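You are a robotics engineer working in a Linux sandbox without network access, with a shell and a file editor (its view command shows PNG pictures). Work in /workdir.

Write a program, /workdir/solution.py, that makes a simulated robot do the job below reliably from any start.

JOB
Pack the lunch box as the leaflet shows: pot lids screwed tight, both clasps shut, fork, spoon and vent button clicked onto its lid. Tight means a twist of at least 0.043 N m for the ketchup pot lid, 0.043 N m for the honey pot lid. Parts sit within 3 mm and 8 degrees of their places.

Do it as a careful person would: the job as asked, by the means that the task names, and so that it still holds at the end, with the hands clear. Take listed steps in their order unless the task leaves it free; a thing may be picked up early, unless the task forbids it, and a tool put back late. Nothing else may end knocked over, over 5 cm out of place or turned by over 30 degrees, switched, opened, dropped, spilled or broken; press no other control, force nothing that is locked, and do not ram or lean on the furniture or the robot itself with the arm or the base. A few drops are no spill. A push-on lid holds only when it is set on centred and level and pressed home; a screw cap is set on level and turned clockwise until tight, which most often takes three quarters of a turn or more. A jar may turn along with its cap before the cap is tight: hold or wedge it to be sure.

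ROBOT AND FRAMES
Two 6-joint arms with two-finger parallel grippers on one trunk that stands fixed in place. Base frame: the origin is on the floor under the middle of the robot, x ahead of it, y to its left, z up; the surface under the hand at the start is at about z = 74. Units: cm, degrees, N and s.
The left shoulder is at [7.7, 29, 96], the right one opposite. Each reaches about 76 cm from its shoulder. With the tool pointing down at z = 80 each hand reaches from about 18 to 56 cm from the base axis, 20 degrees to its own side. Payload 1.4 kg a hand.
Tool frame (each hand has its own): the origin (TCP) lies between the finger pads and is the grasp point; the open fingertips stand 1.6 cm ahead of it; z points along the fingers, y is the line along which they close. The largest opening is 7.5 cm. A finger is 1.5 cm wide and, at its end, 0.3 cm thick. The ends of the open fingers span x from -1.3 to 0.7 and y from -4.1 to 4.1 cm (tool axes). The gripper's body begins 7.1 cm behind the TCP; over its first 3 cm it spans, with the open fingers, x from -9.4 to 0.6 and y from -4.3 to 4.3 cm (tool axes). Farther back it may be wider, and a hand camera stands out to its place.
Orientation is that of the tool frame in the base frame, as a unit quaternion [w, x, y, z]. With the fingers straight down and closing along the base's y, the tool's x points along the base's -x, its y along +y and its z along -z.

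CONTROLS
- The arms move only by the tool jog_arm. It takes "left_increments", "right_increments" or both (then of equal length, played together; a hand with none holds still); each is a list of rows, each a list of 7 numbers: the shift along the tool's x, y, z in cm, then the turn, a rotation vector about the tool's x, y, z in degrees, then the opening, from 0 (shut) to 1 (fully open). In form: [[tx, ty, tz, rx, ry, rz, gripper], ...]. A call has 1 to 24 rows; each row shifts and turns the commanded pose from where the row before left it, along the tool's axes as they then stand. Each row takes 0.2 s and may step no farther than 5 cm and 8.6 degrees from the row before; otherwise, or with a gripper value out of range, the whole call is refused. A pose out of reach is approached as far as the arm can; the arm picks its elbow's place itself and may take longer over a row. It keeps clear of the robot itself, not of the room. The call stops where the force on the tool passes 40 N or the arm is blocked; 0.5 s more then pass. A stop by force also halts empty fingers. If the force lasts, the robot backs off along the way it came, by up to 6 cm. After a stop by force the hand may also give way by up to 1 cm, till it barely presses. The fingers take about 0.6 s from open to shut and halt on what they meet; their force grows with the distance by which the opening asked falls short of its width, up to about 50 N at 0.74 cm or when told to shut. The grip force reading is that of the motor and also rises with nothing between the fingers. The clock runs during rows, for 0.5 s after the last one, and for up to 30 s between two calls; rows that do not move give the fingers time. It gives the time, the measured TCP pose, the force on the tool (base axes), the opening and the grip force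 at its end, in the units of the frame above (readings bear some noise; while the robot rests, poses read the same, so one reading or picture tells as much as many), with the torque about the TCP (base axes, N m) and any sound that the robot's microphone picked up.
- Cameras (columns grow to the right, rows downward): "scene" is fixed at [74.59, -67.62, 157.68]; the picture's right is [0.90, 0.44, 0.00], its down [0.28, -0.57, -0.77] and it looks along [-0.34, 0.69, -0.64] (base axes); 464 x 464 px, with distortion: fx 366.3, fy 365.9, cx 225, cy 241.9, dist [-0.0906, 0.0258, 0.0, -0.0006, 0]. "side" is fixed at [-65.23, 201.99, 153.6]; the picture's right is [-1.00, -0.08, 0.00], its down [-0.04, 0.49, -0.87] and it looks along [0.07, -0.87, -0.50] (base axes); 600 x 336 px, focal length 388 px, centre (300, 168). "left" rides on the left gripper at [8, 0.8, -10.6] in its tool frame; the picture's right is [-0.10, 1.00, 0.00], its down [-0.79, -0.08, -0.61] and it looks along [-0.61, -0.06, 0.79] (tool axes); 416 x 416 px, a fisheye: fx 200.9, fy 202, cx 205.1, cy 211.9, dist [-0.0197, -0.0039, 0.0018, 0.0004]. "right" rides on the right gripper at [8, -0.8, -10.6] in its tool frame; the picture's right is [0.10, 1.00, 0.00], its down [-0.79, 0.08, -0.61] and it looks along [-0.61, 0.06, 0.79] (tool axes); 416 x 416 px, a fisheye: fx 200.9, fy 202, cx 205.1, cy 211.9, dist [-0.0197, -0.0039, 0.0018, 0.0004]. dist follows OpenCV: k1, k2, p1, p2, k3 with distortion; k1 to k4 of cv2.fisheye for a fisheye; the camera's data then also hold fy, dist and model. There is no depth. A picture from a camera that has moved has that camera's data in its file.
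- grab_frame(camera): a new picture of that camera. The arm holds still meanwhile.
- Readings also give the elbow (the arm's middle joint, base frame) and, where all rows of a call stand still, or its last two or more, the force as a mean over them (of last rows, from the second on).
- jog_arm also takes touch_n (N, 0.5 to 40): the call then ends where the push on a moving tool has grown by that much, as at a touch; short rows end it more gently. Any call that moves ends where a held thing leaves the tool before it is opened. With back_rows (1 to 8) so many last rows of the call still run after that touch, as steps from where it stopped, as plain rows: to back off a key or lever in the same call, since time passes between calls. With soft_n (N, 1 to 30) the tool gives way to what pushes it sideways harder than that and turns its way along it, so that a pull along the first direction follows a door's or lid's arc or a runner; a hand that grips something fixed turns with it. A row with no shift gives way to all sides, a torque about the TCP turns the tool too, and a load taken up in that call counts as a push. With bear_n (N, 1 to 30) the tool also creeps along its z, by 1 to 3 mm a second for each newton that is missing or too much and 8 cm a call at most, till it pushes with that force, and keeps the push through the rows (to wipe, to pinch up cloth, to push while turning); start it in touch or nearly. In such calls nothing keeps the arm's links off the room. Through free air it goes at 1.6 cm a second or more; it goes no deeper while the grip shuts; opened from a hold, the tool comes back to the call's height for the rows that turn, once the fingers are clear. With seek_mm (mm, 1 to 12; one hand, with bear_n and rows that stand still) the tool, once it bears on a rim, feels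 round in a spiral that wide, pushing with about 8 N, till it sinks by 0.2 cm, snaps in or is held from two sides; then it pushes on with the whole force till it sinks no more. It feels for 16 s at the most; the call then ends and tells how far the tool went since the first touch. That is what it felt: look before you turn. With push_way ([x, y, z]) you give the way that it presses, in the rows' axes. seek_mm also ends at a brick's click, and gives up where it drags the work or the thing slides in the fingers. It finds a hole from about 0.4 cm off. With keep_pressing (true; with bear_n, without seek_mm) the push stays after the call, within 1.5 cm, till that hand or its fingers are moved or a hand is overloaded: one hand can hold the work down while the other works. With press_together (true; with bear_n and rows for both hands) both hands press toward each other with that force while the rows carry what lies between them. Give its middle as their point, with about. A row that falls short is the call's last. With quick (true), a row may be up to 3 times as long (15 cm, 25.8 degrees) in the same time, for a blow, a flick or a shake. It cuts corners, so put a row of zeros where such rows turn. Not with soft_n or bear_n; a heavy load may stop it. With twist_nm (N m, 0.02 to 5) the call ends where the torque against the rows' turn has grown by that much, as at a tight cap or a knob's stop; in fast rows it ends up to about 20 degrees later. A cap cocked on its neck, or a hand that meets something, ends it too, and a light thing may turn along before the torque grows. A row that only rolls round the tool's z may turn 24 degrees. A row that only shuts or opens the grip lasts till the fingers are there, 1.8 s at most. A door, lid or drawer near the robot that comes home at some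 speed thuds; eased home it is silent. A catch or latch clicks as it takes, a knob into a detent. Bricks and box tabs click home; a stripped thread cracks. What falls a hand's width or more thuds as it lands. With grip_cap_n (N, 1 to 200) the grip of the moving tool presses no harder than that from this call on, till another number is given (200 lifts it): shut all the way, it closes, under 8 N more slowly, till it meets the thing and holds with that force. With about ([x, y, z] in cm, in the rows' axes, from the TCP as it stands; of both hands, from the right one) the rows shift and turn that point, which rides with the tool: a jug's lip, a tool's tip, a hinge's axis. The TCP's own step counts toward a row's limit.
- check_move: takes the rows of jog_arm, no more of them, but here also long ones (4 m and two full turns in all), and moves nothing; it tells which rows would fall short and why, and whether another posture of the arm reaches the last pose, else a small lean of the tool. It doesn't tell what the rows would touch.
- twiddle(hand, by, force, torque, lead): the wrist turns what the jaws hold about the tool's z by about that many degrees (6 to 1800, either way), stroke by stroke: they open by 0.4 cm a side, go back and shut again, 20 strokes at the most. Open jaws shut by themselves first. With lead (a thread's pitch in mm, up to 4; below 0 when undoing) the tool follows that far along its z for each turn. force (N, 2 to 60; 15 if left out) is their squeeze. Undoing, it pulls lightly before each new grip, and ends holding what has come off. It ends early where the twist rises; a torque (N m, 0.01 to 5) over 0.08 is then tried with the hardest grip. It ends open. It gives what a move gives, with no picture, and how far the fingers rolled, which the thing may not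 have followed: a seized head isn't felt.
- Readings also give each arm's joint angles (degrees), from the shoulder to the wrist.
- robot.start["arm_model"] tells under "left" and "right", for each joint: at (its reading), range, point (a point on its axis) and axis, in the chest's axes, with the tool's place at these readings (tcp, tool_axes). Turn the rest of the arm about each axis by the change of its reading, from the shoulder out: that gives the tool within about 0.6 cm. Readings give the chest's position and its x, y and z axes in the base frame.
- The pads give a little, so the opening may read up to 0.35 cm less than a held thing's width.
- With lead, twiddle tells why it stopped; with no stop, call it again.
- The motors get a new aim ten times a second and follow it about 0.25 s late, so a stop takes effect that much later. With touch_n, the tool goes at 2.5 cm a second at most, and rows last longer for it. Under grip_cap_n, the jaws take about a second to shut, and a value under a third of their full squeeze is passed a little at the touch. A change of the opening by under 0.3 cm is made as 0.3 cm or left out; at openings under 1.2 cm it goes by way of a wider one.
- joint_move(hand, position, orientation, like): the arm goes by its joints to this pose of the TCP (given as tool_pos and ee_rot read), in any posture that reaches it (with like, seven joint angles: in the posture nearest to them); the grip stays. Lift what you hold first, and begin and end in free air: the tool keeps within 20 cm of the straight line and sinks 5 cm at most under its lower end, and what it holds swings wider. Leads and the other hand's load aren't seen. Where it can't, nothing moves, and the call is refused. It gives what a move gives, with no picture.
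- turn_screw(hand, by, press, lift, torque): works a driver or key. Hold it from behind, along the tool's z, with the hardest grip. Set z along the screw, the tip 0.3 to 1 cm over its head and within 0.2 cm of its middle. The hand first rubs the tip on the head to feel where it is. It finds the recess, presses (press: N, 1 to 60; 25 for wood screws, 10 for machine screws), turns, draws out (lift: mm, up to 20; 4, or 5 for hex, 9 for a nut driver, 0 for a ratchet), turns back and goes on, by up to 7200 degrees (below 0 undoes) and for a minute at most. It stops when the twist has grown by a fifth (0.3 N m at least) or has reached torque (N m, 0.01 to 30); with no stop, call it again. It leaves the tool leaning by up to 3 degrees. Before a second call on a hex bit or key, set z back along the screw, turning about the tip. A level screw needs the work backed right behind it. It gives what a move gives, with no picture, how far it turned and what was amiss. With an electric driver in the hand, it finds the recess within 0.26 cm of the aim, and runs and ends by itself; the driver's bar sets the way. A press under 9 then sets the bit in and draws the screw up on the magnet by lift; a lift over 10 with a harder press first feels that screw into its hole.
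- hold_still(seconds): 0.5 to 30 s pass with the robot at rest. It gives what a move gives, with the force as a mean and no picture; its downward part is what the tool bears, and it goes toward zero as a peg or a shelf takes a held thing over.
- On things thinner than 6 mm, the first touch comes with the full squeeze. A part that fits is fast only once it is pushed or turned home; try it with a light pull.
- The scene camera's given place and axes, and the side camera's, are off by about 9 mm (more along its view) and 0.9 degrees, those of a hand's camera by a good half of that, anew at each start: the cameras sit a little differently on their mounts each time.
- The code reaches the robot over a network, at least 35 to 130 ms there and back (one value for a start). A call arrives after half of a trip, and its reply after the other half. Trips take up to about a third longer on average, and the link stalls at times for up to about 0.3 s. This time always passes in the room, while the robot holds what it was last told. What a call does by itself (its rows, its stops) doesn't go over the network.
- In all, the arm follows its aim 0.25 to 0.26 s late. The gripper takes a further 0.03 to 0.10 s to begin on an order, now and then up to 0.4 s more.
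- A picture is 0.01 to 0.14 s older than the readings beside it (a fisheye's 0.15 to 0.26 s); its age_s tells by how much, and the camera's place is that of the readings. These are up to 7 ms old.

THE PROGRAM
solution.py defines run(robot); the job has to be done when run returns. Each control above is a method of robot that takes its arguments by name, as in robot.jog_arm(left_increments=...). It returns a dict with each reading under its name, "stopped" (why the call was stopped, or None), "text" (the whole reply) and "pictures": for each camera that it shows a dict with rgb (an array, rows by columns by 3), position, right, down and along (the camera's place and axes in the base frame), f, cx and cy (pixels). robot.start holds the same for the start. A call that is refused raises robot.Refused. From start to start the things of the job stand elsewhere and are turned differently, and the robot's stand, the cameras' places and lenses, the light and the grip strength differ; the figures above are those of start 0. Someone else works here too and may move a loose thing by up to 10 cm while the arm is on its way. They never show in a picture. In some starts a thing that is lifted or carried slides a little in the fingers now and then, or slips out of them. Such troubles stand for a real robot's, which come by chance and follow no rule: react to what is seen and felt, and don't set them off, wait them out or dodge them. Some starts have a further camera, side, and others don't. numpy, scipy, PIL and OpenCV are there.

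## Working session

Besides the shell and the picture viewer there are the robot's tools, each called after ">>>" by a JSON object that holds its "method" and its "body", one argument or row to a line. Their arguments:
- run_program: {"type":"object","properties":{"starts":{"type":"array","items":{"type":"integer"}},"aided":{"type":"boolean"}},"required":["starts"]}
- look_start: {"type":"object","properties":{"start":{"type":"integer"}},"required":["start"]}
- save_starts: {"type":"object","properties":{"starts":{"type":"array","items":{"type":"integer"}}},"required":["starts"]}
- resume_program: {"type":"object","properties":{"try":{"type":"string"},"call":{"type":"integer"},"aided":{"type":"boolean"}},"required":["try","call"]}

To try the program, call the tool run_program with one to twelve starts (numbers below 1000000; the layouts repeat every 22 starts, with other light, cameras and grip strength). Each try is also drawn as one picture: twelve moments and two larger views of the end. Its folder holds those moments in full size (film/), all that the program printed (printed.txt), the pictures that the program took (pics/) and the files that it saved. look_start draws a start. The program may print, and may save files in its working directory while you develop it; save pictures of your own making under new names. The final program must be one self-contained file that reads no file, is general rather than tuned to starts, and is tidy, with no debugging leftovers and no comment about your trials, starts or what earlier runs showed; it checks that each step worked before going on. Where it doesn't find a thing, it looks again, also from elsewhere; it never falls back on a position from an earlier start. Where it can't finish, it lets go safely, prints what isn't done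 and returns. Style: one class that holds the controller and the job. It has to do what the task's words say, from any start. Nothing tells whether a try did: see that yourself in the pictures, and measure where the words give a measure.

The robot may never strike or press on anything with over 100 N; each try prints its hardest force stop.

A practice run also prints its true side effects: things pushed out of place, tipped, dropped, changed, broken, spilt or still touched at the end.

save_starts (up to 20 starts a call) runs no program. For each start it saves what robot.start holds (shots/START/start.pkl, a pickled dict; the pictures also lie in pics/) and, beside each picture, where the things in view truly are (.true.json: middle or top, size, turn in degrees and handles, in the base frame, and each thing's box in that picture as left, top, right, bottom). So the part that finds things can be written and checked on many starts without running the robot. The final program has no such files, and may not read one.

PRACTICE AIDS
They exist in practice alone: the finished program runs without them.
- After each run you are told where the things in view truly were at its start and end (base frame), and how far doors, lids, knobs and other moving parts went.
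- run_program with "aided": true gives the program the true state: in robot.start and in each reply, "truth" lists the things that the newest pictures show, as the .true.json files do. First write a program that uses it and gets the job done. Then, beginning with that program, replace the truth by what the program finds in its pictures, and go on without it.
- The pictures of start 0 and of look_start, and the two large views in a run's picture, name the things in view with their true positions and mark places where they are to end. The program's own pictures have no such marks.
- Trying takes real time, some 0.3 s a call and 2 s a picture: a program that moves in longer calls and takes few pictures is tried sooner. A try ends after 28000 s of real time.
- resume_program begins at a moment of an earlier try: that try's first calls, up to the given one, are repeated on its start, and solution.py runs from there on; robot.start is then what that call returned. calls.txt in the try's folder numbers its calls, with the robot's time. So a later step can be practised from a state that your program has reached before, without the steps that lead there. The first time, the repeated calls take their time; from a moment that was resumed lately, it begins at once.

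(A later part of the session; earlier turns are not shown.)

```bash
cd /workdir && cat src/d_control.py src/e_see.py src/f_views.py src/g_survey.py
```

```text
class LunchPacker:
    """Drives both arms by what their cameras show, and packs the box step by step."""

    def __init__(self, robot):
        self.robot = robot
        self.arms = [Record(hand=hand, slots=slice(30 * i, 30 * i + 30), mount=nominal_mount(hand), q=None,
                            way=np.zeros(6), play=JOINT_PLAY.copy(), moves=0, opening=WIDEST, held=None,
                            gains=np.ones(3), home=True)
                     for i, hand in enumerate(SIDE)]
        self.state = np.r_[ERRORS_MEAN.ravel(), ERRORS_MEAN.ravel()]
        self.doubt = np.diag(np.r_[ERRORS_SPREAD.ravel(), ERRORS_SPREAD.ravel(), np.ones(6)] ** 2)
        self.box, self.parts, self.mat = Record(name="box", T=None, packed=None), [], None
        self.clicks = 0
        self.read(robot.start)
        for arm in self.arms:
            arm.aim = arm.q.copy()

    # ------------------------------------------------------------ moving

    def read(self, reply):
        self.reply = reply
        self.clicks += reply["text"].lower().count("click")
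        for arm in self.arms:
            w, *xyz = reply[arm.hand + "_ee_rot"]
            T = pose(reply[arm.hand + "_tool_pos"], Rotation.from_quat([*xyz, w]).as_matrix())
            q = np.delete(reply[arm.hand + "_joint angles"], 2)
            J = jacobian(arm.hand, q) / READING_NOISE[:, None]
            q += np.linalg.solve(J.T @ J + np.eye(6) / 0.035 ** 2, J.T @ (gap(T, forward(arm.hand, q)) / READING_NOISE))
            if arm.q is not None:
                arm.way = np.clip(arm.way + (q - arm.q) / 0.2, -1, 1)
            arm.q, arm.width = q, reply[arm.hand + "_width"]
            arm.force = np.array(reply.get(arm.hand + "_mean force", reply[arm.hand + "_wrist_force"]))

    def errors(self, arm):
        return self.state[arm.slots].reshape(5, 6)

    def tool(self, arm):
        """The true pose of the tool, as far as it is known."""
        return true_tool(arm.hand, arm.q, arm.way, self.errors(arm))

    def joints(self, arm, T, margin=0.0):
        """The joint readings for a true tool pose; None where it is out of reach."""
        q = true_joints(arm.hand, T, self.errors(arm))
        return q if q is not None and allowed(q, margin) else None

    @staticmethod
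    def rows(arm, aims):
        """The rows that take the arm's command through these joint angles."""
        rows = []
        for aim in np.clip(aims, JOINT_LOW - 3, JOINT_HIGH + 1):
            step = gap(forward(arm.hand, aim), forward(arm.hand, arm.aim))
            count = int(max(norm(step[:3]) / 4.6, norm(step[3:]) / 8.0)) + 1
            poses = [forward(arm.hand, q) for q in np.linspace(arm.aim, aim, count + 1)]
            for before, after in zip(poses, poses[1:]):
                change = inv(before) @ after
                rows.append([*map(float, change[:3, 3]), *map(float, rotvec(change))])
            arm.aim = aim
        return rows

    def send(self, *moves, rest=2, **options):
        """Plays (arm, joint aims) pairs together; tells why the robot stopped early, if it did."""
        plans = [(arm, self.rows(arm, aims)) for arm, aims in moves]
        count = max(len(rows) for _, rows in plans) + rest
        for first in range(0, count, 24):
            self.read(self.robot.jog_arm(**options, **{
                arm.hand + "_increments": [row + [float(np.clip(arm.opening / WIDEST, 0, 1))]
                                           for row in (rows + [[0.0] * 6] * count)[first:min(first + 24, count)]]
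                for arm, rows in plans}))
            if self.reply["stopped"] or "out of reach" in self.reply["text"]:
                for arm, _ in plans:
                    arm.aim, arm.moves = arm.q.copy(), 0
                return self.reply["stopped"] or "out of reach"
        return None

    def led(self, arm, path):
        """Joint aims that run ahead of the path by what the joints' friction holds back."""
        aims, last, lead = [], arm.q, np.clip(arm.aim - arm.q, -arm.play, arm.play)
        slack, way = self.errors(arm)[2], arm.way
        for q in path:
            change = q - slack * way - last
            moves = np.abs(change) > 0.08
            way = np.where(moves, np.sign(change), way)
            lead = np.where(moves, way * arm.play, lead)
            last = np.where(moves, q - slack * way, last)
            aims.append(last + lead)
        arm.expected = last
        return aims

    def line(self, arm, start, end, pace):
        """Joint angles along a straight line of the tool, easing off at both ends."""
        first, last = (true_joints(arm.hand, T, self.errors(arm)) for T in (start, end))
        if last is None:
            raise RuntimeError("a place is out of reach")
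        first = arm.q if first is None else first
        speeds = np.full(6, min(3 * pace, 7))
        speeds[2] = min(speeds[2], 0.13 * (min(first[2], last[2]) - 12))  # a straight elbow is hard to steer
        count = int(max(norm(end[:3, 3] - start[:3, 3]) / pace, np.abs((last - first) / speeds).max())) + 1
        count += count // 3
        path = []
        for k in range(1, count + 1):
            part = k / count - 0.25 * np.sin(2 * np.pi * k / count) / np.pi
            blend = first + (last - first) * part
            T = true_tool(arm.hand, blend, 0, self.errors(arm))
            T[:3, 3] = start[:3, 3] + (end[:3, 3] - start[:3, 3]) * part
            q = self.joints(arm, T)
            path.append(blend if q is None else q)
        return path

    def route(self, arm, poses, pace):
        path, start = [], self.tool(arm)
        for end in poses:
            path += self.line(arm, start, end, pace)
            start = end
        return arm, self.led(arm, path)

    def go(self, arm, *poses, pace=3.0, **options):
        """Moves the tool through true poses, `pace` cm to a row."""
        return self.send(self.route(arm, poses, pace), **options)

    def glide(self, arm, *poses, pace=4.5):
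        """Moves through free air, and learns from where the arm comes to rest how it trails its command."""
        start = arm.q.copy()
        if self.go(arm, *poses, pace=pace, rest=2 if self.joints(arm, poses[-1])[2] > 50 else 4):
            if self.go(arm, *poses[-2:], pace=1.5):
                raise LookupError("something is in the hand's way")
        miss = np.clip(arm.q - arm.expected, -1.5, 1.5)
        arm.moves += 1
        arm.aim = arm.aim + miss / min(arm.moves, 6)
        if arm.moves > 3:
            far = np.abs(arm.q - start) > 3
            arm.play = np.clip(arm.play - 0.1 * miss * arm.way * far, 0.5 * JOINT_PLAY, 1.8 * JOINT_PLAY)

    def nudge(self, arm, change):
        """Turns joints by small angles, taking up the friction of those that turn back."""
        way = np.sign(change)
        ahead = np.maximum((arm.aim - arm.q) * way, 0.8 * arm.play)
        self.send((arm, [np.where(change == 0, arm.aim, arm.q + change + way * ahead)]), rest=1)

    def shortfall(self, arm, goal, point):
        """How the shoulder and the wrist have to turn to bring a point of the tool where the goal has it."""
        tool = self.tool(arm)
        J = shifted_origin(tool[:3, :3] @ point) @ jacobian(arm.hand, arm.q)
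        miss = gap(goal @ pose(point), tool @ pose(point))
        change = np.zeros(6)
        change[[1, 3, 4, 5]] = np.linalg.solve(J[np.ix_([0, 1, 2, 5], [1, 3, 4, 5])], miss[[0, 1, 2, 5]])
        return change, J

    def poise(self, arm, goal, point, tolerance, height=0.45, by=()):
        """Stands the tool just over its goal, so that the shoulder alone can bring it down there.

        A single joint keeps to its arc whatever the friction does, and the wrist trims most finely.
        """
        q = self.joints(arm, goal)
        if q is None:
            raise LookupError("a place is out of reach")
        q[1] += height / jacobian(arm.hand, q)[2, 1]
        self.go(arm, *by, true_tool(arm.hand, q, 0, self.errors(arm)), pace=1.3, rest=1)
        self.trim(arm, goal, point, tolerance)

    def trim(self, arm, goal, point, tolerance):
        for _ in range(5):
            change, J = self.shortfall(arm, goal, point)
            change[:3] = 0
            change[np.abs(change) * (norm(J[:3].T) + 0.12 * np.abs(J[5])) < tolerance] = 0
            if not change.any():
                break
            self.nudge(arm, change)

    def sink(self, arm, goal, point, tries=2):
        """Brings the tool down by the shoulder; tells how far over the goal it stays."""
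        for _ in range(tries):
            change, J = self.shortfall(arm, goal, point)
            if -0.2 < -change[1] * J[2, 1] < 0.07:
                break
            self.nudge(arm, change * (0, 1, 0, 0, 0, 0))
        return (carry(self.tool(arm), point) - carry(goal, point))[2]

    @staticmethod
    def strain(arm, q, force, point):
        """How far the aims have to lie beyond joint angles q to push with a force at a point of the tool."""
        J = shifted_origin(forward(arm.hand, q)[:3, :3] @ point) @ jacobian(arm.hand, q)
        return np.degrees(J[:3].T @ force) / 100 / STIFFNESS

    def bearing(self, arm, q, force, point):
        """The joint aims with which the arm, standing at q, pushes so in spite of its friction."""
        extra = self.strain(arm, q, force, point)
        return q + extra + np.clip(extra, -arm.play, arm.play)

    def grip(self, arm, opening, squeeze=200, rest=2):
        arm.opening = opening
        return self.send((arm, [arm.aim]), rest=rest, grip_cap_n=squeeze)
    # ------------------------------------------------------------ seeing

    def look(self, arm):
        picture = self.robot.grab_frame(camera=arm.hand)["pictures"][arm.hand]
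        view = make_view(picture, np.eye(4), arm.gains)
        view.held = arm.held and (arm.held.name, arm.held.in_hand)
        view.arm, view.q, view.way, view.width = arm, arm.q.copy(), arm.way.copy(), arm.width
        return self.placed(view)

    def placed(self, view):
        """Gives a view its camera's pose, by the present calibration."""
        view.tool = true_tool(view.arm.hand, view.q, view.way, self.errors(view.arm))
        view.T = view.tool @ view.arm.mount
        view.blockers = [(body, view.tool) for body in gripper(round(view.width, 1))]
        if view.held:
            view.blockers += [(body, view.tool @ view.held[1]) for body in KINDS[view.held[0]].bodies]
        return view

    def fit_mount(self, arm, views):
        """Finds how the camera sits on the hand from where it sees the fingers."""
        built = nominal_mount(arm.hand)
        lever = shifted_origin(-built[:3, 3])
        sights = [(Record(**{**vars(view), "T": built, "blockers": []}), gripper(round(view.width, 1)))
                  for view in views]
        found = fit(sights, np.eye(4), lever @ np.diag(MOUNT_SPREAD ** 2) @ lever.T, (16, 10, 6, 4, 3, 2, 2))
        arm.mount = inv(found.T) @ built
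        return found

    def box_doubt(self, view):
        """How the unknowns shift the box in a view, and how far off it may therefore be seen."""
        lever = shifted_origin(self.box.T[:3, 3] - view.tool[:3, 3])
        slope = np.zeros((6, len(self.doubt)))
        slope[:, view.arm.slots] = -lever @ error_slopes(view.arm.hand, view.q, view.way)
        slope[:, -6:] = np.eye(6)
        return slope, slope @ self.doubt @ slope.T + lever @ np.diag(POSE_NOISE ** 2) @ lever.T

    def learn(self, view, found):
        """Lets a fit of the box improve both the arm's calibration and the box's pose."""
        slope, spread = self.box_doubt(view)
        gain = self.doubt @ slope.T @ np.linalg.inv(spread)
        step = gain @ gap(found.T, self.box.T)
        self.doubt -= gain @ (spread - found.cov) @ gain.T
        self.state += step[:-6]
        self.box.T = nudged(self.box.T, step[-6:])
    def over(self, arm, point, turn=0.0, pitch=0.0):
        """Tool axes above a point, turned and pitched from the way the arm reaches out to it."""
        return tool_axes(np.degrees(np.arctan2(point[1] - 30 * SIDE[arm.hand], point[0] - 6)) + turn, pitch)

    def within_reach(self, arm, T, elbow=26):
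        """T, drawn back toward the shoulder as far as the arm needs."""
        inward = unit(np.r_[(6, 30 * SIDE[arm.hand]) - T[:2, 3], 0])
        for back in np.arange(0, 40, 1.0):
            q = self.joints(arm, moved(T, back * inward), 2)
            if q is not None and q[2] > elbow:
                return moved(T, back * inward)
        raise RuntimeError("a place is out of reach")

    def vantage(self, arm, point, distance, turn=0.0, pitch=10.0):
        """A tool pose from which the camera sees the point clear of the fingers."""
        axes = self.over(arm, point, turn, pitch)
        return self.within_reach(arm, pose(point - axes @ (CAMERA_AT + distance * unit(Z - 0.25 * X)), axes), 45)

    def home(self, arm):
        return pose((25, 38 * SIDE[arm.hand], 99), tool_axes(0, 0))

    def retire(self, arm):
        if not arm.home:
            self.travel(arm, self.home(arm))
            arm.home = True

    def use(self, arm):
        """Clears the table of the other arm."""
        self.retire(self.arms[arm is self.arms[0]])
        arm.home = False
    # ------------------------------------------------------------ the first survey

    def balance(self, arm, views):
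        """Takes the camera's colour cast out of its pictures, and finds its mount."""
        mean = np.mean([view.picture["rgb"][view.valid].mean(0) for view in views], 0)
        arm.gains = np.array([0.98, 1.0, 0.885]) * mean[1] / mean
        for view in views:
            vars(view).update(vars(make_view(view.picture, view.T, arm.gains)))
        self.fit_mount(arm, views)
        for view in views:
            self.placed(view)

    def spot_box(self, views):
        """The box's rough pose, up to a half turn; None if it does not show."""
        teal = mapper(views, MAT + 3)(lambda view: tint(view, "teal")) > 0.5
        patch = largest_patch(cv2.morphologyEx(np.uint8(teal), cv2.MORPH_OPEN, np.ones((9, 9))))
        return pose((*patch[0], MAT), patch[1] * Z) if patch and patch[2] > 18 and patch[3] > 10 else None

    def loosen_box(self, shift=3.0, turn=6.0):
        """Forgets exactly where the box stands."""
        self.doubt[-6:] = self.doubt[:, -6:] = 0
        self.doubt[-6:, -6:] = np.diag([shift, shift, 0.02, 0.05, 0.05, turn]) ** 2

    def sight_box(self, view):
        """Fits the box in a view and learns from it; gives its pose as seen from there, or None."""
        spread = self.box_doubt(self.placed(view))[1]
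        sights, start = [(view, self.box_bodies())], self.box.T
        unsure = np.sqrt(np.diag(spread)[:2])
        if norm(unsure) > 1.5:
            trials = [fit(sights, moved(start, (i * unsure[0], j * unsure[1], 0)), spread, (24, 16, 10, 6, 3), start)
                      for i in (-1, 0, 1) for j in (-1, 0, 1)]
            start = max(trials, key=lambda found: found.support * found.count).T
        reaches = (16, 12, 8, 6, 4, 3, 2, 2) if norm(unsure) > 0.5 else (5, 3, 2, 2)
        found = fit(sights, start, spread, reaches, self.box.T)
        view.support = found.support
        if found.support < (0.6 if norm(unsure) > 0.5 else 0.45) or found.count < 40:
            return None
        from_tool = inv(view.tool) @ found.T
        self.learn(view, found)
        return self.placed(view).tool @ from_tool

    def box_bodies(self):
        return [BOX_SHELL] + BOX_LUGS + clasp(1, CLASP_OPEN) + clasp(-1, CLASP_OPEN)

    def calibrate(self, views):
        """Learns the arms' errors from views of the box, the nearest first."""
        views = sorted(views, key=lambda view: norm(view.T[:3, 3] - self.box.T[:3, 3]))
        for shift in (4.0, 1.0):
            self.doubt = np.diag(np.r_[ERRORS_SPREAD.ravel(), ERRORS_SPREAD.ravel(), np.ones(6)] ** 2)
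            self.loosen_box(shift)
            missed = [view for view in views if self.sight_box(view) is None]
            missed = [view for view in missed if self.sight_box(view) is None]
        for view in views:
            self.placed(view)
        return len(missed) < len(views) / 3

    def overview(self, arm):
        """Pictures of the table from high over the arm's side of it."""
        side, views = SIDE[arm.hand], []
        for x, y, turn, pitch in ((34, 40, -10, 0), (51, 43, -15, 14), (54, 28, 0, 18), (47, 10, 0, 14), (35, 10, 10, 0)):
            place = (x, y * side, 97)
            self.glide(arm, self.within_reach(arm, pose(place, self.over(arm, place, turn * side, pitch)), 45))
            views.append(self.look(arm))
        return views

    def circle_box(self, arm):
        """Pictures of the box from postures as different as may be."""
        views = []
        for distance, turn, pitch in ((25, -45, 20), (21, 10, 24), (28, 60, 8), (23, -5, 2)):
            T = self.vantage(arm, self.box.T[:3, 3] + 3 * Z, distance, turn * SIDE[arm.hand], pitch)
            self.glide(arm, self.within_reach(arm, moved(T, max(86 - T[2, 3], 0) * Z), 45))
            views.append(self.look(arm))
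        return views

    def survey(self):
        """Calibrates both arms and finds the mat, the box and the parts."""
        self.send(*[self.route(arm, [self.home(arm)], 4.5) for arm in self.arms])
        views, spots = [], []
        for arm in self.arms[::-1]:
            wide = self.overview(arm)
            self.balance(arm, wide)
            self.box.T = self.spot_box(wide)
            if self.box.T is None:
                raise RuntimeError("the box is not to be seen")
            spots.append(self.box.T[:3, 3])
            views += wide + self.circle_box(arm)
            self.glide(arm, self.home(arm))
        self.box.T = pose(np.mean(spots, 0), self.box.T[:3, :3])
        self.calibrate(views)
        self.find_mat(views)
        if self.ring_end(views) < 0:
            self.box.T = self.box.T @ pose(turn=180 * Z)
        for view in views:
            view.blockers.append((BOX_SHELL, self.box.T))
        self.parts = self.search([step.name for step in STEPS], views, [self.box])
        first, second = self.named("divider")
        self.parts.append(Record(name="rack", packed=None, step=None,
                                 T=pose((*(first.T + second.T)[:2, 3] / 2, MAT), heading(first.T) * Z)))

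    def named(self, name):
        return [part for part in self.parts if part.name == name]
```

```bash
cd /workdir && cat src/h_find.py src/i_plan.py
```

```text
    # ------------------------------------------------------------ finding the parts

    def find_mat(self, views):
        def beige(view):
            red, green, blue = channels(view)
            warmth = (red - blue) / (green + 1)
            return np.where((np.abs(warmth - 0.08) < 0.24) & (red > 0.85 * green), ramp(warmth, 0.0, 0.15), 0.5)
        found = candidates("mat", mapper(views, MAT)(beige), np.arange(78, 102, 0.5), 1)
        if not found:
            raise RuntimeError("the mat is not to be seen")
        self.mat = found[0]

    def off_mat(self, points):
        return beside("mat", carry(inv(self.mat), points))

    def ring_end(self, views):
        """Above zero if the rings lie toward the box's x, below zero if they lie the other way."""
        angles = np.radians(np.arange(0, 360, 10))
        circle = np.c_[np.cos(angles), np.sin(angles), 0 * angles]
        total = 0.0
        for view in views:
            eye = view.T[:3, 3]
            walls = [(body, self.box.T) for body in BOX_WALLS] + view.blockers
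            for end in (1, -1):
                rings = carry(self.box.T, [np.concatenate([circle * radius + (7.8 * end, side, 0.6) for side in (3.6, -3.6)])
                                           for radius in np.arange(1.7, 2.9, 0.1)])
                pixels = project(view, rings)
                free = np.min([entry(body, T, eye, unit(rings[6] - eye)) for body, T in walls], 0) > norm(rings[6] - eye)
                shade = np.log(sample(channels(view)[1], pixels) + 5)
                ridge = np.minimum(np.abs(np.diff(shade, 2, 0)).sum(0), 0.6)[free & in_picture(view, pixels[6])]
                total += end * ridge.mean() if len(ridge) > 20 else 0
        return total

    def rests(self, name, T):
        """The poses in which a part may lie at T, flat or leaning on the mat's edge, and how unsure each is."""
        level = pose((*T[:2, 3], 0), heading(T) * Z)
        if name == "divider":
            return [(moved(level, (MAT + 0.5) * Z), np.array([1, 1, 0.15, 0.5, 0.5, 8]))]
        points, planes = carry(level, sole(name)), []
        outside = self.off_mat(points)
        rows = np.c_[np.ones(len(points)), (points - level[:3, 3])[:, :2]]
        for edge in (0, 0.8, -0.8):
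            ground = np.where(outside < edge, MAT, TABLE)
            plane = ground[0] * X if np.ptp(ground) == 0 else linprog(X, -rows, -ground, bounds=(None, None)).x
            if all(norm((plane - other) * (1, 8, 8)) > 0.5 for other in planes):
                planes.append(plane)
        return [(pose((*T[:2, 3], z), rot(np.degrees([dy, -dx, 0])) @ level[:3, :3]),
                 np.array([1, 1, 0.2, 5, 5, 8] if np.hypot(dx, dy) > 0.01 else [1, 1, 0.1, 0.5, 0.5, 8]))
                for z, dx, dy in planes if np.hypot(dx, dy) < 0.7] or [(moved(level, MAT * Z), np.array([1, 1, 0.4, 5, 5, 8]))]

    def fit_lying(self, name, T, views, reaches):
        """Fits a part that lies near T, in whichever way of resting suits the pictures best."""
        sights = [(view, KINDS[name].bodies) for view in views]
        prior, spread = self.rests(name, T)[0]
        T = fit(sights, T, spread + (0, 0, 0.1, 0, 0, 0), reaches, prior).T
        found = max((fit(sights, prior, spread, (5, 3, 2, 2)) for prior, spread in self.rests(name, T)), key=rating)
        found.T[2, 3] += max(TABLE - carry(found.T, sole(name))[:, 2].min(), 0)
        return found

    def showing(self, views, point, count):
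        """The nearest views in which nothing known hides the point."""
        def shows(view):
            way = point - view.T[:3, 3]
            return in_picture(view, project(view, point[None]))[0] and all(
                entry(body, T, view.T[:3, 3], unit(way)[None])[0] > norm(way) for body, T in view.blockers)
        return sorted(filter(shows, views), key=lambda view: norm(point - view.T[:3, 3]))[:count]

    def examine(self, name, T, views):
        """Fits a kind near T in several views, and rates how much it looks the part."""
        bodies = KINDS[name].bodies
        views = self.showing(views, carry(T, KINDS[name].size[2] * 0.7 * Z), 7)
        if len(views) < 2:
            return Record(name=name, T=T, rating=0.0, packed=None, step=None)
        T = self.fit_lying(name, T, views, (10, 7, 5, 3)).T
        ratings = [rating(fit([(view, bodies)], T, (0.12, 0.12, 0.05, 0.5, 0.5, 0.5), (3, 2))) for view in views]
        afloat = max(min(abs(T[2, 3] - prior[2, 3]) for prior, _ in self.rests(name, T)) - 0.2, 0)
        return Record(name=name, T=T, rating=np.mean(ratings) / (1 + (afloat / 0.7) ** 2), packed=None, step=None)

    def search(self, names, views, taken=()):
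        """Finds one part for each name, apart from the places that are taken; the missing are left out."""
        level, found = None, []
        for name in sorted(set(names), key=lambda name: KINDS[name].size[2]):
            part = KINDS[name]
            if level != round(0.7 * part.size[2]):
                level = round(0.7 * part.size[2])
                average = mapper(views, MAT + level)
            votes = average(lambda view: tint(view, part.colour))
            angles = range(0, 180 if part.period else 1, 5)
            for T in candidates(name, votes, angles, 1 + 3 * names.count(name)):
                if self.off_mat(T[:3, 3]) < 16 and not any(overlaps(other, name, T) for other in taken):
                    found += [self.examine(name, self.rests(name, T)[0][0] @ pose(turn=turn * Z), views)
                              for turn in ((0, 180) if part.period == 360 else (0,))]
        self.found = found
        spots = []
        for part in sorted(found, key=lambda part: -part.rating):
            spot = next((spot for spot in spots if overlaps(next(iter(spot.values())), part.name, part.T)), None)
            if spot is None:
                spots.append({part.name: part})
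            else:
                spot.setdefault(part.name, part)
        ratings = np.array([[spot[name].rating if name in spot else 0 for spot in spots] for name in names])
        return [spots[k][names[i]] for i, k in zip(*linear_sum_assignment(-ratings)) if ratings[i, k] > 0.25]
    # ------------------------------------------------------------ planning

    def where(self, part):
        return part.T if part.packed is None else self.box.T @ part.packed

    def things(self, *but):
        """The names and poses of all known things, but for the given ones."""
        return [(part.name, self.where(part)) for part in (self.box, *self.parts)
                if not any(part is other for other in but)]

    def room(self, name, T, things):
        """For each hold of a part at T, how far the hand stays beside all that is as high as it is."""
        points = carry(T, holds(name).points)
        ahead, across, height = points[..., 0], np.abs(points[..., 1]), points[..., 2]
        robot = (ahead < 17.3) & (across < 42) & (height < 85) | (np.hypot(ahead - 6, across - 30) < 7)
        room = np.where(robot, -1.0, 1.5)
        low = height < MAT + 8.2
        points, least = points[low], room[low]
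        depth = np.where(self.off_mat(points) < 0.2, MAT, TABLE) - points[:, 2]
        least[depth > -0.05] = 0.15
        least[(depth > 0.6) | (points[:, 2] < TABLE)] = -1
        for other, place in things:
            if beside(other, carry(inv(place), T[:3, 3])) < 14 + KINDS[name].size[0] / 3:
                local = carry(inv(place), points)
                for item in KINDS[other].prisms:
                    under = local[:, 2] < item.size[2] + 0.1
                    away = rounded_distance(local[under] - item.at, item.size, item.corner)
                    least[under] = np.minimum(least[under], np.abs(away) - item.wall / 2 if item.wall else away)
        room[low] = least
        return room.min(-1)

    def effort(self, name, poses, room=1.5, grips=slice(None)):
        """How awkward each hold of a part at one or many poses is for each arm; infinite if it cannot be.

        The axes of the result are those of the poses, then arm, grip and turn.
        """
        tools, costs = poses[..., None, None, :, :] @ holds(name).tools[grips], []
        for arm in self.arms:
            low, high = (rough_joints(arm.hand, tools + np.outer((0, 0, lift, 0), (0, 0, 0, 1)), self.errors(arm))
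                         for lift in (0, 5))
            cost = (np.maximum(62 - high[..., 2], 0) / 20) ** 2 + (np.maximum(np.abs(low[..., 5]) - 70, 0) / 40) ** 2 \
                + (low[..., 5] / 200) ** 2 + 0.25 / (np.maximum(room, 0) + 0.05) - 0.16 + holds(name).costs[grips, None] / 2
            costs.append(np.where(allowed(low, 4) & allowed(high, 4) & (np.asarray(room) > 0.1), cost, np.inf))
        return np.stack(costs, -3)

    def seating(self, step, boxes, room):
        """The effort of putting a step's part in its place, for one or many poses of the box."""
        square = holds(step.name).square
        effort = np.full((*boxes.shape[:-2], 2, *room.shape), np.inf)
        effort[..., square, :] = step.care * self.effort(step.name, boxes @ moved(step.place, step.drop * Z),
                                                         room[square], square)
        if step.way == "screw":  # the hand needs play to turn it clockwise
            return np.max([np.roll(effort, k, -1) for k in range(4)], 0)
        return effort

    def seat_room(self, step):
        packed = [(other.name, self.box.T @ other.place) for other in STEPS[:[id(s) for s in STEPS].index(id(step))]
                  if not (step.way == "screw" and other.name == step.on)]
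        return self.room(step.name, self.box.T @ moved(step.place, step.drop * Z), [("box", self.box.T)] + packed)

    def plan(self, part, putting):
        """The easiest way for one arm to take a part and put it down, given the effort of the latter."""
        room = self.room(part.name, self.where(part), self.things(part))
        taking = self.effort(part.name, self.where(part), room)
        costs = taking.min(-1) + putting.min(-1)
        arm, grip = np.unravel_index(np.argmin(costs), costs.shape)
        take, put = np.argmin(taking[arm, grip]), np.argmin(putting[arm, grip])
        return Record(cost=costs[arm, grip], arm=self.arms[arm], side=arm, grip=grip, take=take, put=put, room=room[grip, take])

    def spot(self, part, step, box, keep_clear=(), patience=np.inf):
        """A free place on the mat where a part can be set down and from which it can go into the box.

        The latter counts for no more than `patience`.
        """
        name, kind = part.name, KINDS[part.name]
        things = self.things(part) + list(keep_clear)
        taking = self.effort(name, self.where(part), self.room(name, self.where(part), self.things(part))).min(-1)
        seating = self.seating(step, box, self.seat_room(step)).min(-1)
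        poses = np.array([pose(turn=turn * Z) for turn in range(0, kind.period or 1, 30)])
        places = np.array([pose((x, y, 0)) for x in np.arange(-35, 36, 1.25) for y in np.arange(-15, 16, 1.25)])
        poses = (self.mat @ places[:, None] @ poses).reshape(-1, 4, 4)
        base = footprint(name) * (0.65 if kind.size[0] > 11 else 1)
        poses = poses[self.off_mat(carry_all(poses, base)).max(-1) < -0.8 - min(kind.corner, 1.5)]
        space = np.minimum(spacing(name, poses, things), 4)
        poses, crowding = poses[space > 0.9], 3 / space[space > 0.9] ** 2
        best = Record(cost=np.inf)
        if not len(poses):
            return best

        def cost(effort, grips=slice(None)):
            there, onward = ((end[:, grips] + effort.min(-1)).min((-2, -1)) for end in (taking, seating))
            return there + np.minimum(onward, patience)
        few = np.unique([np.argsort(end)[:, :4] for end in (taking, seating)])
        costs = crowding + np.concatenate([cost(self.effort(name, batch, grips=few), few)
                                           for batch in np.array_split(poses, len(poses) // 200 + 1)])
        for k in np.argsort(costs)[:25]:
            if costs[k] < best.cost - 0.2:
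                effort = self.effort(name, poses[k], self.room(name, poses[k], things))
                if cost(effort) + crowding[k] < best.cost:
                    best = Record(cost=cost(effort) + crowding[k], T=poses[k], effort=effort)
        return best

    def choose(self, step):
        """The part for a step, the place it has to go by if one hand cannot do it all, and the effort."""
        seating = self.seating(step, self.box.T, self.seat_room(step))
        part = min((part for part in self.named(step.name) if part.step is None or part.step is step),
                   key=lambda part: (part.step is None, self.plan(part, seating).cost))
        cost = self.plan(part, seating).cost
        if cost > 2 * seating.min() + 3:
            spot = self.spot(part, step, self.box.T)
            if spot.cost + 2 < cost:
                return part, spot, spot.cost + HANDING_OVER
        return part, None, cost

    def parking(self, goal):
        """Yields each part that is in the box's way, the long ones first, with a place for it."""
        for part in sorted(self.parts, key=lambda part: -KINDS[part.name].size[0]):
            if self.in_the_way(part, goal[None])[0]:
                step = next(step for step in STEPS if step.name == part.name)
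                yield part, self.spot(part, step, goal, self.sweep(goal), 8)

    def rehearse(self, goal):
        """The effort of the whole job with the box at this place, by going through it in thought."""
        box, parts = self.box, self.parts
        self.box, self.parts = Record(**vars(box)), [Record(**vars(part)) for part in parts]
        total = 0.0
        for part, spot in self.parking(goal):
            total += min(spot.cost, HOPELESS) + PARKING
            part.T = getattr(spot, "T", part.T)
        self.box.T = goal
        for step in STEPS:
            part, _, cost = self.choose(step)
            total += min(cost, HOPELESS)
            part.step, part.packed = step, step.place
        self.box, self.parts = box, parts
        return total

    def sweep(self, goal):
        return [("box", between(self.box.T, goal, part)) for part in np.linspace(0, 1, 6)]

    def in_the_way(self, part, goals):
        """Whether a part is in the box's way to each of the goals."""
        shares = np.linspace(0, 1, 5)[:, None, None, None]
        poses = shares * goals + (1 - shares) * self.box.T
        space = spacing("box", poses, [(part.name, part.T)])
        return (space.min(0) < np.minimum(space[0] - 0.3, 1.0)) | (space[-1] < np.minimum(space[0] - 0.3, 1.8))

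    def workplace(self):
        """Where the box is best packed: in easy reach, with few parts to be moved aside or handed over."""
        square = 90 * np.sign(heading(self.box.T))
        goals = np.array([pose((x, y, MAT), (square + turn) * Z) for x in np.arange(40, 53, 1.5)
                          for y in np.arange(-12, 13, 2) for turn in (-24, -12, 0, 12, 24)])
        goals = goals[self.off_mat(carry_all(goals, footprint("box") * (0.8, 1, 1))).max(-1) < -1.2]
        for part in self.named("rack") + self.named("divider"):
            goals = goals[~self.in_the_way(part, goals)]
        goals = np.concatenate([goals, [self.box.T]])
        costs = sum(PARKING * (3 if part.name == "box lid" else 1) * self.in_the_way(part, goals) for part in self.parts)
        taking = self.effort("box", self.box.T, self.room("box", self.box.T, self.things(self.box))).min(-1)
        costs = costs + np.r_[(taking + self.effort("box", goals[:-1]).min(-1)).min((1, 2)) / 2 + PARKING, 0]
        waiting = list(self.parts)
        for step in STEPS:
            part = waiting.pop([part.name for part in waiting].index(step.name))
            taking = self.effort(part.name, part.T, self.room(part.name, part.T, self.things(part))).min(-1)
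            room = self.seat_room(step)
            seating = np.concatenate([self.seating(step, batch, room).min(-1) for batch in np.array_split(goals, 6)])
            handed = min(taking.min(), 20) + seating.min((1, 2)) + HANDING_OVER * (3 if part.name == "box lid" else 1)
            costs = costs + np.minimum(np.minimum((taking + seating).min((1, 2)), handed), HOPELESS)
        trials = []
        while len(trials) < 10 and costs.min() < min([np.inf] + [total - 12 for total, _ in trials]):
            goal = goals[np.argmin(costs)]
            trials.append((self.rehearse(goal), goal))
            self.note("workplace", goal[:2, 3], heading(goal), costs.min(), trials[-1][0])
            costs[norm((goals - goal)[:, :2, 3]) + 14 * norm((goals - goal)[:, :2, 0]) < 4] = np.inf
        return min(trials, key=lambda trial: trial[0])[1]
```

```bash
cd /workdir && cat src/j_handle.py src/k_steps.py ex/rec.py ex/e11.py ex/e9.py ed.py build.py vv.py
```

```text
    # ------------------------------------------------------------ handling the parts

    def among(self, view, part):
        """The view with all that may hide the part as its blockers."""
        near = self.where(part)[:3, 3] if part is not view.arm.held else view.tool[:3, 3]
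        blockers = [(body, view.tool) for body in gripper(round(view.width, 1))]
        for name, T in self.things(part, view.arm.held):
            away = beside(name, carry(inv(T), near))
            if name == "box":
                blockers += [(body, T) for body in BOX_WALLS + self.box_bodies()[1:]]
            elif away < 12 and not (name.endswith("cup") and away < 0):
                blockers += [(body, T) for body in KINDS[name].bodies]
        return Record(**{**vars(view), "blockers": blockers})

    def lowest(self, arm, T):
        points = gripper_points(0.0)
        if arm.held:
            points = np.concatenate([points, carry(arm.held.in_hand, sole(arm.held.name))])
        return carry(T, points)[:, 2].min()

    def travel(self, arm, T):
        """Takes the tool to T, no higher than it must to clear what lies on the way."""
        here = self.tool(arm)
        way = np.linspace(here[:3, 3], T[:3, 3], 16)
        width = 7 + (KINDS[arm.held.name].size[0] / 2 if arm.held else 0)
        top = max([MAT] + [place[2, 3] + KINDS[name].size[2] for name, place in self.things(arm.held)
                           if beside(name, carry(inv(place), way)).min() < width])
        rises = [top + 2.0 - self.lowest(arm, end) for end in (here, T)]
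        poses = [self.within_reach(arm, moved(end, rise * Z)) for end, rise in zip((here, T), rises) if rise > 0.4]
        self.glide(arm, *poses, self.within_reach(arm, T), pace=3.0 if arm.held else 4.5)

    def locate(self, part, view):
        """Finds a lying part anew from close by."""
        if part.packed is not None:
            return self.inspect(part, view)
        if spacing(part.name, part.T, [("box", self.box.T)]) < 8:
            self.sight_box(view)
        views = [self.among(view, part)]
        found = self.fit_lying(part.name, part.T, views, (16, 12, 8, 5, 3))
        if found.support < 0.8:
            found = max([found] + [self.fit_lying(part.name, moved(part.T, rot(angle * Z) @ X), views, (10, 7, 5, 3))
                                   for angle in range(0, 360, 60)], key=rating)
        self.note("locate", part.name, gap(found.T, part.T), lean(found.T), found.support, found.miss, view=view, part=(part.name, found.T))
        if found.support < 0.5:
            raise LookupError(f"the {part.name} is not where it was")
        part.T = found.T

    def inspect(self, part, view):
        """Finds anew how a part lies in or on the box."""
        box = self.seen_box(view)
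        found = fit([(self.among(view, part), KINDS[part.name].bodies)], box @ part.packed,
                    (0.5, 0.5, 0.06, 0.5, 0.5, 5), (8, 5, 3, 2, 2))
        self.note("inspect", part.name, gap(inv(box) @ found.T, part.packed), found.support, found.miss, view=view, part=(part.name, found.T))
        if found.support < 0.35:
            raise LookupError(f"the {part.name} is not where it was")
        part.packed = inv(box) @ found.T

    def seen_box(self, view):
        box = self.sight_box(view)
        if box is None:
            self.loosen_box(1.2, 4)
            box = self.sight_box(view)
        if box is None:
            self.note("nobox", view.support, view=view)
            raise LookupError("the box is not where it was")
        return box

    def measure(self, arm, view, slide, twist=1.5):
        """Finds how the held part sits in the fingers."""
        part = arm.held
        axes = np.kron(np.eye(2), view.tool[:3, :3])
        spread = axes @ np.diag(np.array([slide, 0.05 * twist, slide, twist, 20 * slide, twist]) ** 2) @ axes.T
        reaches, view = (16, 12, 8, 5, 3, 2, 2) if twist > 2 else (8, 5, 3, 2, 2), self.among(view, part)
        found = max((fit([(view, bodies)], view.tool @ part.in_hand, spread, reaches) for bodies in squashed(part.name)),
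                    key=rating)
        self.note("measure", part.name, gap(inv(view.tool) @ found.T, part.in_hand), found.support, found.miss,
                  view=view, part=(part.name, found.T))
        part.in_hand = inv(view.tool) @ found.T

    def pick(self, part, putting):
        """Takes a part in the way that best suits where it is to go; gives the plan."""
        kind, ways = KINDS[part.name], holds(part.name)
        for _ in range(4):
            plan = self.plan(part, putting)
            if plan.cost == np.inf:
                raise LookupError(f"the {part.name} is out of reach")
            arm, before = plan.arm, self.where(part)
            self.note("PLAN", part.name, arm.hand, plan.cost, 180 - lean(ways.grips[plan.grip]), plan.room)
            self.use(arm)
            arm.opening = min(ways.spans[plan.grip] + 0.2 + 1.1 * plan.room, WIDEST)
            self.travel(arm, moved(before @ ways.tools[plan.grip, plan.take], 5 * Z))
            if part is self.box:
                self.seen_box(self.look(arm))
            else:
                self.locate(part, self.look(arm))
            T = self.where(part)
            room = self.room(part.name, T, self.things(part))
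            if norm(T[:3, 3] - before[:3, 3]) < 2 and room[plan.grip, plan.take] > 0.5 * plan.room \
                    and self.effort(part.name, T, room)[plan.side, plan.grip, plan.take] < np.inf:
                break
        T, grip = T @ ways.turns[plan.take], ways.grips[plan.grip]
        goal = T @ grip
        self.poise(arm, goal, TIP * Z, 0.15, 0.35, by=[moved(goal, max(kind.size[2] - kind.tips + 0.7, 2) * Z)])
        self.sink(arm, moved(goal, 0.05 * Z), TIP * Z)
        self.note("down", gap(self.tool(arm), goal))
        self.grip(arm, 0.25 if part.name.endswith("cup") else 0, kind.squeeze, rest=4)
        self.note("picked", gap(self.tool(arm), goal), arm.width, self.reply[arm.hand + "_grasp_force"])
        span = ways.spans[plan.grip]
        if not kind.width - 0.7 < arm.width < span + 0.7:
            raise LookupError(f"the fingers missed the {part.name}")
        part.in_hand = nudged(inv(grip), gap(inv(self.tool(arm)) @ T, inv(grip)) * (1, 0, 1, 0, 1, 0))
        if ways.skews[plan.grip]:  # the fingers turn it toward square as they close
            turn = ways.skews[plan.grip] * (1 - ramp(arm.width, kind.width, span))
            pivot = pose(carry(grip, TIP * Z))
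            part.in_hand = part.in_hand @ pivot @ pose(turn=turn * Z) @ inv(pivot)
        part.T, part.packed, arm.held = T, None, part
        return plan

    def lift(self, arm, height=4.0):
        self.go(arm, self.within_reach(arm, moved(self.tool(arm), height * Z)), pace=1.8, rest=0)

    def sighted(self, arm, place, slide):
        """The tool pose that brings the held part to a place in the box, by a new picture of both."""
        view = self.look(arm)
        self.seen = self.seen_box(view)
        self.measure(arm, view, slide)
        return self.seen @ place @ inv(arm.held.in_hand)

    def astray(self, arm, place):
        """How far the held part is from a place in the box."""
        return gap(inv(self.seen) @ self.tool(arm) @ arm.held.in_hand, place)

    def push(self, arm, forces, point, q=None):
        """Pushes down with these forces in turn, one to a row."""
        q = arm.q.copy() if q is None else q
        return self.send((arm, [self.bearing(arm, q, -force * Z, point) for force in forces]), rest=0)

    def release(self, arm, room):
        """Opens the fingers as far as there is room."""
        part = arm.held
        part.T, arm.held = self.tool(arm) @ part.in_hand, None
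        self.grip(arm, max(KINDS[part.name].width + 0.25 + min(room, 1.0), 1.25))

    def rise(self, arm, height):
        """Draws the fingers out along their length, and then up until their tips are at a height."""
        out = self.within_reach(arm, self.tool(arm) @ pose(-1.8 * Z))
        self.go(arm, out, self.within_reach(arm, moved(out, max(height - self.lowest(arm, out), 0.5) * Z)), pace=1.5)

    def set_aside(self, part, spot):
        plan = self.pick(part, spot.effort)
        arm, T = plan.arm, spot.T @ holds(part.name).turns[plan.put]
        self.lift(arm)
        self.travel(arm, moved(T @ inv(part.in_hand), 2.5 * Z))
        self.measure(arm, self.look(arm), 0.3, 1.5 if holds(part.name).square[plan.grip] else 6)
        goal = T @ inv(part.in_hand)
        self.poise(arm, goal, part.in_hand[:3, 3], 0.3, 0.3)
        self.sink(arm, moved(goal, -0.1 * Z), part.in_hand[:3, 3])
        self.release(arm, 1.0)
        self.rise(arm, MAT + 5)
        self.locate(part, self.look(arm))
    # ------------------------------------------------------------ the steps of the job

    def bring_box(self):
        """Clears the way and slides the box to where both hands reach it well."""
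        goal = self.workplace()
        self.note("GOAL", goal[:2, 3], heading(goal))
        if np.allclose(goal, self.box.T):
            return
        for part, spot in self.parking(goal):
            self.set_aside(part, spot)
        plan = self.pick(self.box, self.effort("box", goal, self.room("box", goal, self.things(self.box))))
        arm, end = plan.arm, goal @ inv(self.box.in_hand)
        self.go(arm, moved(self.tool(arm), 0.5 * Z), moved(end, 0.5 * Z), end, pace=1.0)
        self.release(arm, 1.5)
        self.box.T = pose((*self.box.T[:2, 3], MAT), heading(self.box.T) * Z)
        self.rise(arm, MAT + 9)
        self.loosen_box(1.0, 4)
        self.seen_box(self.look(arm))
        self.note("box at", gap(self.box.T, goal))

    def fetch(self, step):
        """Takes up the part for a step, by way of a free place if no one hand can do it all."""
        part, spot, _ = self.choose(step)
        part.step, room = step, self.seat_room(step)
        if spot:
            self.set_aside(part, spot)
        plan = self.pick(part, self.seating(step, self.box.T, room))
        self.lift(plan.arm)
        plan.room, plan.efforts = room[plan.grip], self.effort(step.name, self.box.T @ step.place, room)[plan.side, plan.grip]
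        return plan

    def pack(self, step):
        plan = self.fetch(step)
        arm, part = plan.arm, plan.arm.held
        place = moved(step.place, step.drop * Z) @ holds(step.name).turns[plan.put]
        if step.on:
            place[:2, 3] = self.named(step.on)[0].packed[:2, 3]
        getattr(self, step.way)(arm, place, plan)
        self.note("put", self.astray(arm, place), arm.q[2], plan.room[plan.put])
        self.release(arm, plan.room[plan.put])
        part.packed = moved(place, -step.drop * Z)
        self.rise(arm, MAT + max(7, place[2, 3] + 5))
        self.inspect(part, self.look(arm))
        self.note("END", step.name, gap(part.packed, moved(place, -step.drop * Z)), *true_local(self, step.name))

    def bring(self, arm, place):
        """Carries the held part to over its place; gives the tool pose that puts it there."""
        self.travel(arm, moved(self.box.T @ place @ inv(arm.held.in_hand), max(7 - place[2, 3], 2.8) * Z))
        return self.sighted(arm, place, 0.3)

    def aligned(self, arm, place, goal, height):
        """Lines the held part up over its place, at the height where it begins to enter; gives the goal anew."""
        self.poise(arm, moved(goal, height * Z), arm.held.in_hand[:3, 3], 0.06)
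        goal = self.sighted(arm, place, 0.05)
        self.trim(arm, moved(goal, height * Z), arm.held.in_hand[:3, 3], 0.035)
        self.note("aligned", self.astray(arm, place))
        return goal

    def lay(self, arm, place, plan):
        goal = moved(self.bring(arm, place), 0.12 * Z)
        foot = arm.held.in_hand[:3, 3]
        self.poise(arm, goal, foot, 0.08, by=[moved(goal, max(6 - place[2, 3], 1.5) * Z)])
        self.sink(arm, goal, foot)
        self.trim(arm, goal, foot, 0.06)

    def slot(self, arm, place, plan):
        goal = self.aligned(arm, place, self.bring(arm, place), 5.2)
        foot = arm.held.in_hand[:3, 3]
        self.sink(arm, moved(goal, 5.0 * Z), foot)
        self.trim(arm, moved(goal, 4.3 * Z), foot, 0.035)
        self.sink(arm, moved(goal, 4.0 * Z), foot)
        self.note("rib", self.astray(arm, place))
        self.go(arm, moved(goal, 3.2 * Z), pace=0.6, rest=0)
        self.note("in", self.astray(arm, place))
        self.go(arm, moved(goal, -0.1 * Z), pace=0.6)

    def seat(self, arm, place, plan):
        goal = self.bring(arm, place)
        self.go(arm, moved(goal, 5.5 * Z), pace=1.3, rest=0)
        goal = self.aligned(arm, place, goal, 0.55)
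        foot = arm.held.in_hand[:3, 3]
        self.sink(arm, moved(goal, -0.05 * Z), foot)
        self.note("sunk", self.astray(arm, place))
        self.push(arm, (3, 6, 6, 3, 0), foot)

    def screw(self, arm, place, plan):
        goal = self.aligned(arm, place, self.bring(arm, place), 0.8)
        lid, foot = arm.held, arm.held.in_hand[:3, 3]
        self.sink(arm, goal, foot)
        self.note("set on", self.astray(arm, place))
        free = np.roll(plan.efforts < plan.efforts[plan.put] + 3, -plan.put)
        behind, ahead = (TURN_STEP * int(np.cumprod(run[:6]).sum()) for run in (free[1:], free[:0:-1]))
        start, turned = 0, 0
        while turned < 540:
            centre = self.seen @ place
            centre[2, 3] = carry(self.tool(arm), foot)[2]
            if turned:
                self.grip(arm, KINDS[lid.name].width + 0.6)
                self.send((arm, self.led(arm, self.arc(arm, centre, -ahead, start))), rest=1)
                self.note("back", self.astray(arm, place))
                self.grip(arm, 0, KINDS[lid.name].squeeze, rest=4)
            path = self.arc(arm, centre, start, -ahead)
            aims = self.led(arm, path[:1] * 2 + path + path[-1:] * 2)
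            forces = [7] + [15] * (len(path) + 1) + [7, 0]
            self.send((arm, [aim + self.strain(arm, aim, -force * Z, foot) for aim, force in zip(aims, forces)]), rest=1)
            turned += start + ahead
            self.note("stroke", turned, self.astray(arm, place), arm.width, arm.force)
            start = min(behind, 120 - ahead)

    def arc(self, arm, centre, start, end):
        """Joint angles that turn the held part about its upright axis."""
        path = [self.joints(arm, centre @ pose(turn=angle * Z) @ inv(arm.held.in_hand))
                for angle in np.linspace(start, end, int(abs(end - start) / 6.5) + 2)]
        if any(q is None for q in path):
            raise LookupError("a place is out of reach")
        return path
import pickle,os,time,traceback
np.set_printoptions(precision=2,suppress=True,linewidth=200)
class Rec:
    """records calls for offline use"""
    def __init__(s,robot): s._r=robot; s.start=robot.start; s.Refused=robot.Refused; s.n=0; s.f=open('calls.pkl','wb'); s.truth=robot.start.get('truth'); pickle.dump(('start',{},robot.start),s.f)
    def __getattr__(s,name):
        def call(**k):
            t=time.time(); r=getattr(s._r,name)(**k); s.n+=1; r['wall']=(t,time.time()-t)
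            if r.get('truth'): s.truth=r['truth']
            snd=[l for l in r.get('text','').split('\n') if 'sound' in l.lower() or 'click' in l.lower() or 'thud' in l.lower() or 'out of reach' in l]
            if snd or r.get('stopped'): open('log.txt','a').write('#%d !! %s %s\n'%(s.n,snd,(r.get('stopped') or '')[:110]))
            pickle.dump((name,k,{a:b for a,b in r.items() if a!='pictures'}),s.f); s.f.flush(); return r
        return call
QUIET=[False]
def _fmt(a):
    if isinstance(a,np.ndarray): return '['+' '.join('%.2f'%x if abs(x)<10 else '%.1f'%x for x in a.ravel()).replace(' 0.',' .').replace('-0.','-.')+']'
    return '%.2f'%a if isinstance(a,(float,np.floating)) else str(a)
def note(self,*a,view=None,part=None):
    line='#%d '%self.robot.n+' '.join(map(_fmt,a))
    open('log.txt','a').write(line+'\n')
    if not QUIET[0]: print(line)
    if view is not None:
        pic=dict(view.picture); pic['rgb']=cv2.imencode('.png',pic['rgb'])[1]
        with open('views.pkl','ab') as f: pickle.dump(dict(n=self.robot.n,line=line,pic=pic,T=view.T,tool=view.tool,width=view.width,gains=view.arm.gains,part=part,things=self.things() if self.mat is not None else None,held=view.held),f)
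LunchPacker.note=note
def save(p,tag=''):
    pickle.dump({k:v for k,v in vars(p).items() if k not in('robot','found','reply')},open('state_%d.pkl'%p.robot.n,'wb')); open('log.txt','a').write('#%d SAVED %s\n'%(p.robot.n,tag))
    if not QUIET[0]: print('#%d saved'%p.robot.n,tag)
def load(p,run,n):
    vars(p).update(pickle.load(open('/workdir/runs/%s/state_%d.pkl'%(run,n),'rb'))); p.robot.n=n
    for k in p.parts:
        if getattr(k,'step',None): k.step=next(s for s in STEPS if s.name==k.step.name and np.allclose(s.place,k.step.place,atol=.8))
def true_local(p,name):
    """pose of a thing in the box frame, by the truth"""
    name={'purple cup':'purple','pink cup':'pink','box lid':'box lid'}.get(name,name); tr=p.robot.truth or []; b=[t for t in tr if t['name']=='lunch box']
    if not b: return 'no truth'
    B=pose(np.subtract(b[0]['centre'],(0,0,2.8)),b[0]['yaw']*Z)
    return [np.r_[carry(inv(B),t['centre'])[:2],t['foot_top_z'][0]-B[2,3],wrapped(t['yaw']-b[0]['yaw']),t['tilt']] for t in tr if name in t['name'] and ('lid' in name or 'lid' not in t['name']) and norm(carry(inv(B),t['centre'])[:2])<13]
def guarded(f):
    def run(robot):
        robot=Rec(robot); p=LunchPacker(robot); t=time.time()
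        try: f(p)
        except Exception as e:
            tb=traceback.extract_tb(e.__traceback__); open('log.txt','a').write('#%d EXC %r %s\n'%(robot.n,e,' < '.join('%s:%d'%(x.name,x.lineno) for x in tb[::-1][:6]))); print('EXC',repr(e)[:100])
        open('log.txt','a').write('wall %.0f cpu %.0f\n'%(time.time()-t,time.process_time()))
    return run
@guarded
def run(p):
    QUIET[0]=True; load(p,'023_start3',248); p.read(p.robot.start)
    for st in STEPS[7:13]:
        p.pack(st); save(p,st.name)
def run(robot):
    robot=Rec(robot); p=LunchPacker(robot); QUIET[0]=True; t=time.time()
    p.screw=p.click=None
    p.survey(); save(p,'survey'); p.bring_box(); save(p,'box')
    for st in STEPS[:11]:
        p.pack(st); save(p,st.name)
    print(time.time()-t)
def sub(f,a,b,n=1):
    f=f if '/' in f else 'src/'+f+'.py'
    s=open(f).read(); assert a in s,(f,a); open(f,'w').write(s.replace(a,b) if n==0 else s.replace(a,b,n))
def cut(f,a,b,new):
    """replace from the start of a up to (not including) b"""
    f=f if '/' in f else 'src/'+f+'.py'
    s=open(f).read(); i=s.index(a); j=s.index(b,i+1) if b else len(s); open(f,'w').write(s[:i]+new+s[j:])
#!/usr/bin/env python3
import sys,glob
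s='\n\n'.join(open(f).read().strip('\n')+'\n' for f in sorted(glob.glob('/workdir/src/[a-d]_*.py')))
s+=''.join('\n'+open(f).read().strip('\n')+'\n' for f in sorted(glob.glob('/workdir/src/[e-y]_*.py')))
s+='\n\n'+'\n\n'.join(open(f).read() for f in (['/workdir/ex/rec.py']+sys.argv[1:] if sys.argv[1:] else ['/workdir/src/z_run.py']))
open('/workdir/solution.py','w').write(s); compile(s,'solution.py','exec'); print(len(s.splitlines()),'lines')
"""vv.py RUN n.. : views noted at these call numbers, with the models drawn"""
from dev2 import *
run=sys.argv[1]; want=[int(a) for a in sys.argv[2:] if a.isdigit()]; Z_=[float(a[1:]) for a in sys.argv[2:] if a[0]=='z']; f=open(f'runs/{run}/views.pkl','rb'); ims=[]
while True:
    try: d=pickle.load(f)
    except EOFError: break
    if d['n'] not in want: continue
    d['pic']['rgb']=cv2.imdecode(d['pic']['rgb'],1); v=make_view(d['pic'],d['T'],d['gains']); v.blockers=[(b,d['tool']) for b in gripper(round(d['width'],1))]
    it=[(KINDS[d['part'][0]].bodies,d['part'][1])] if d['part'] else []
    if Z_: im=zoom(v,carry(d['part'][1],.5*Z),Z_[0],items=it if 'raw' not in sys.argv else [],n=400)
    else: im=cv2.resize(draw(v,it+[([BOX_SHELL],d['things'][0][1])],2),(500,500),interpolation=cv2.INTER_AREA)
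    ims.append(label(im,d['line'][:28]))
sheet(ims,min(len(ims),4 if Z_ else 3))
```

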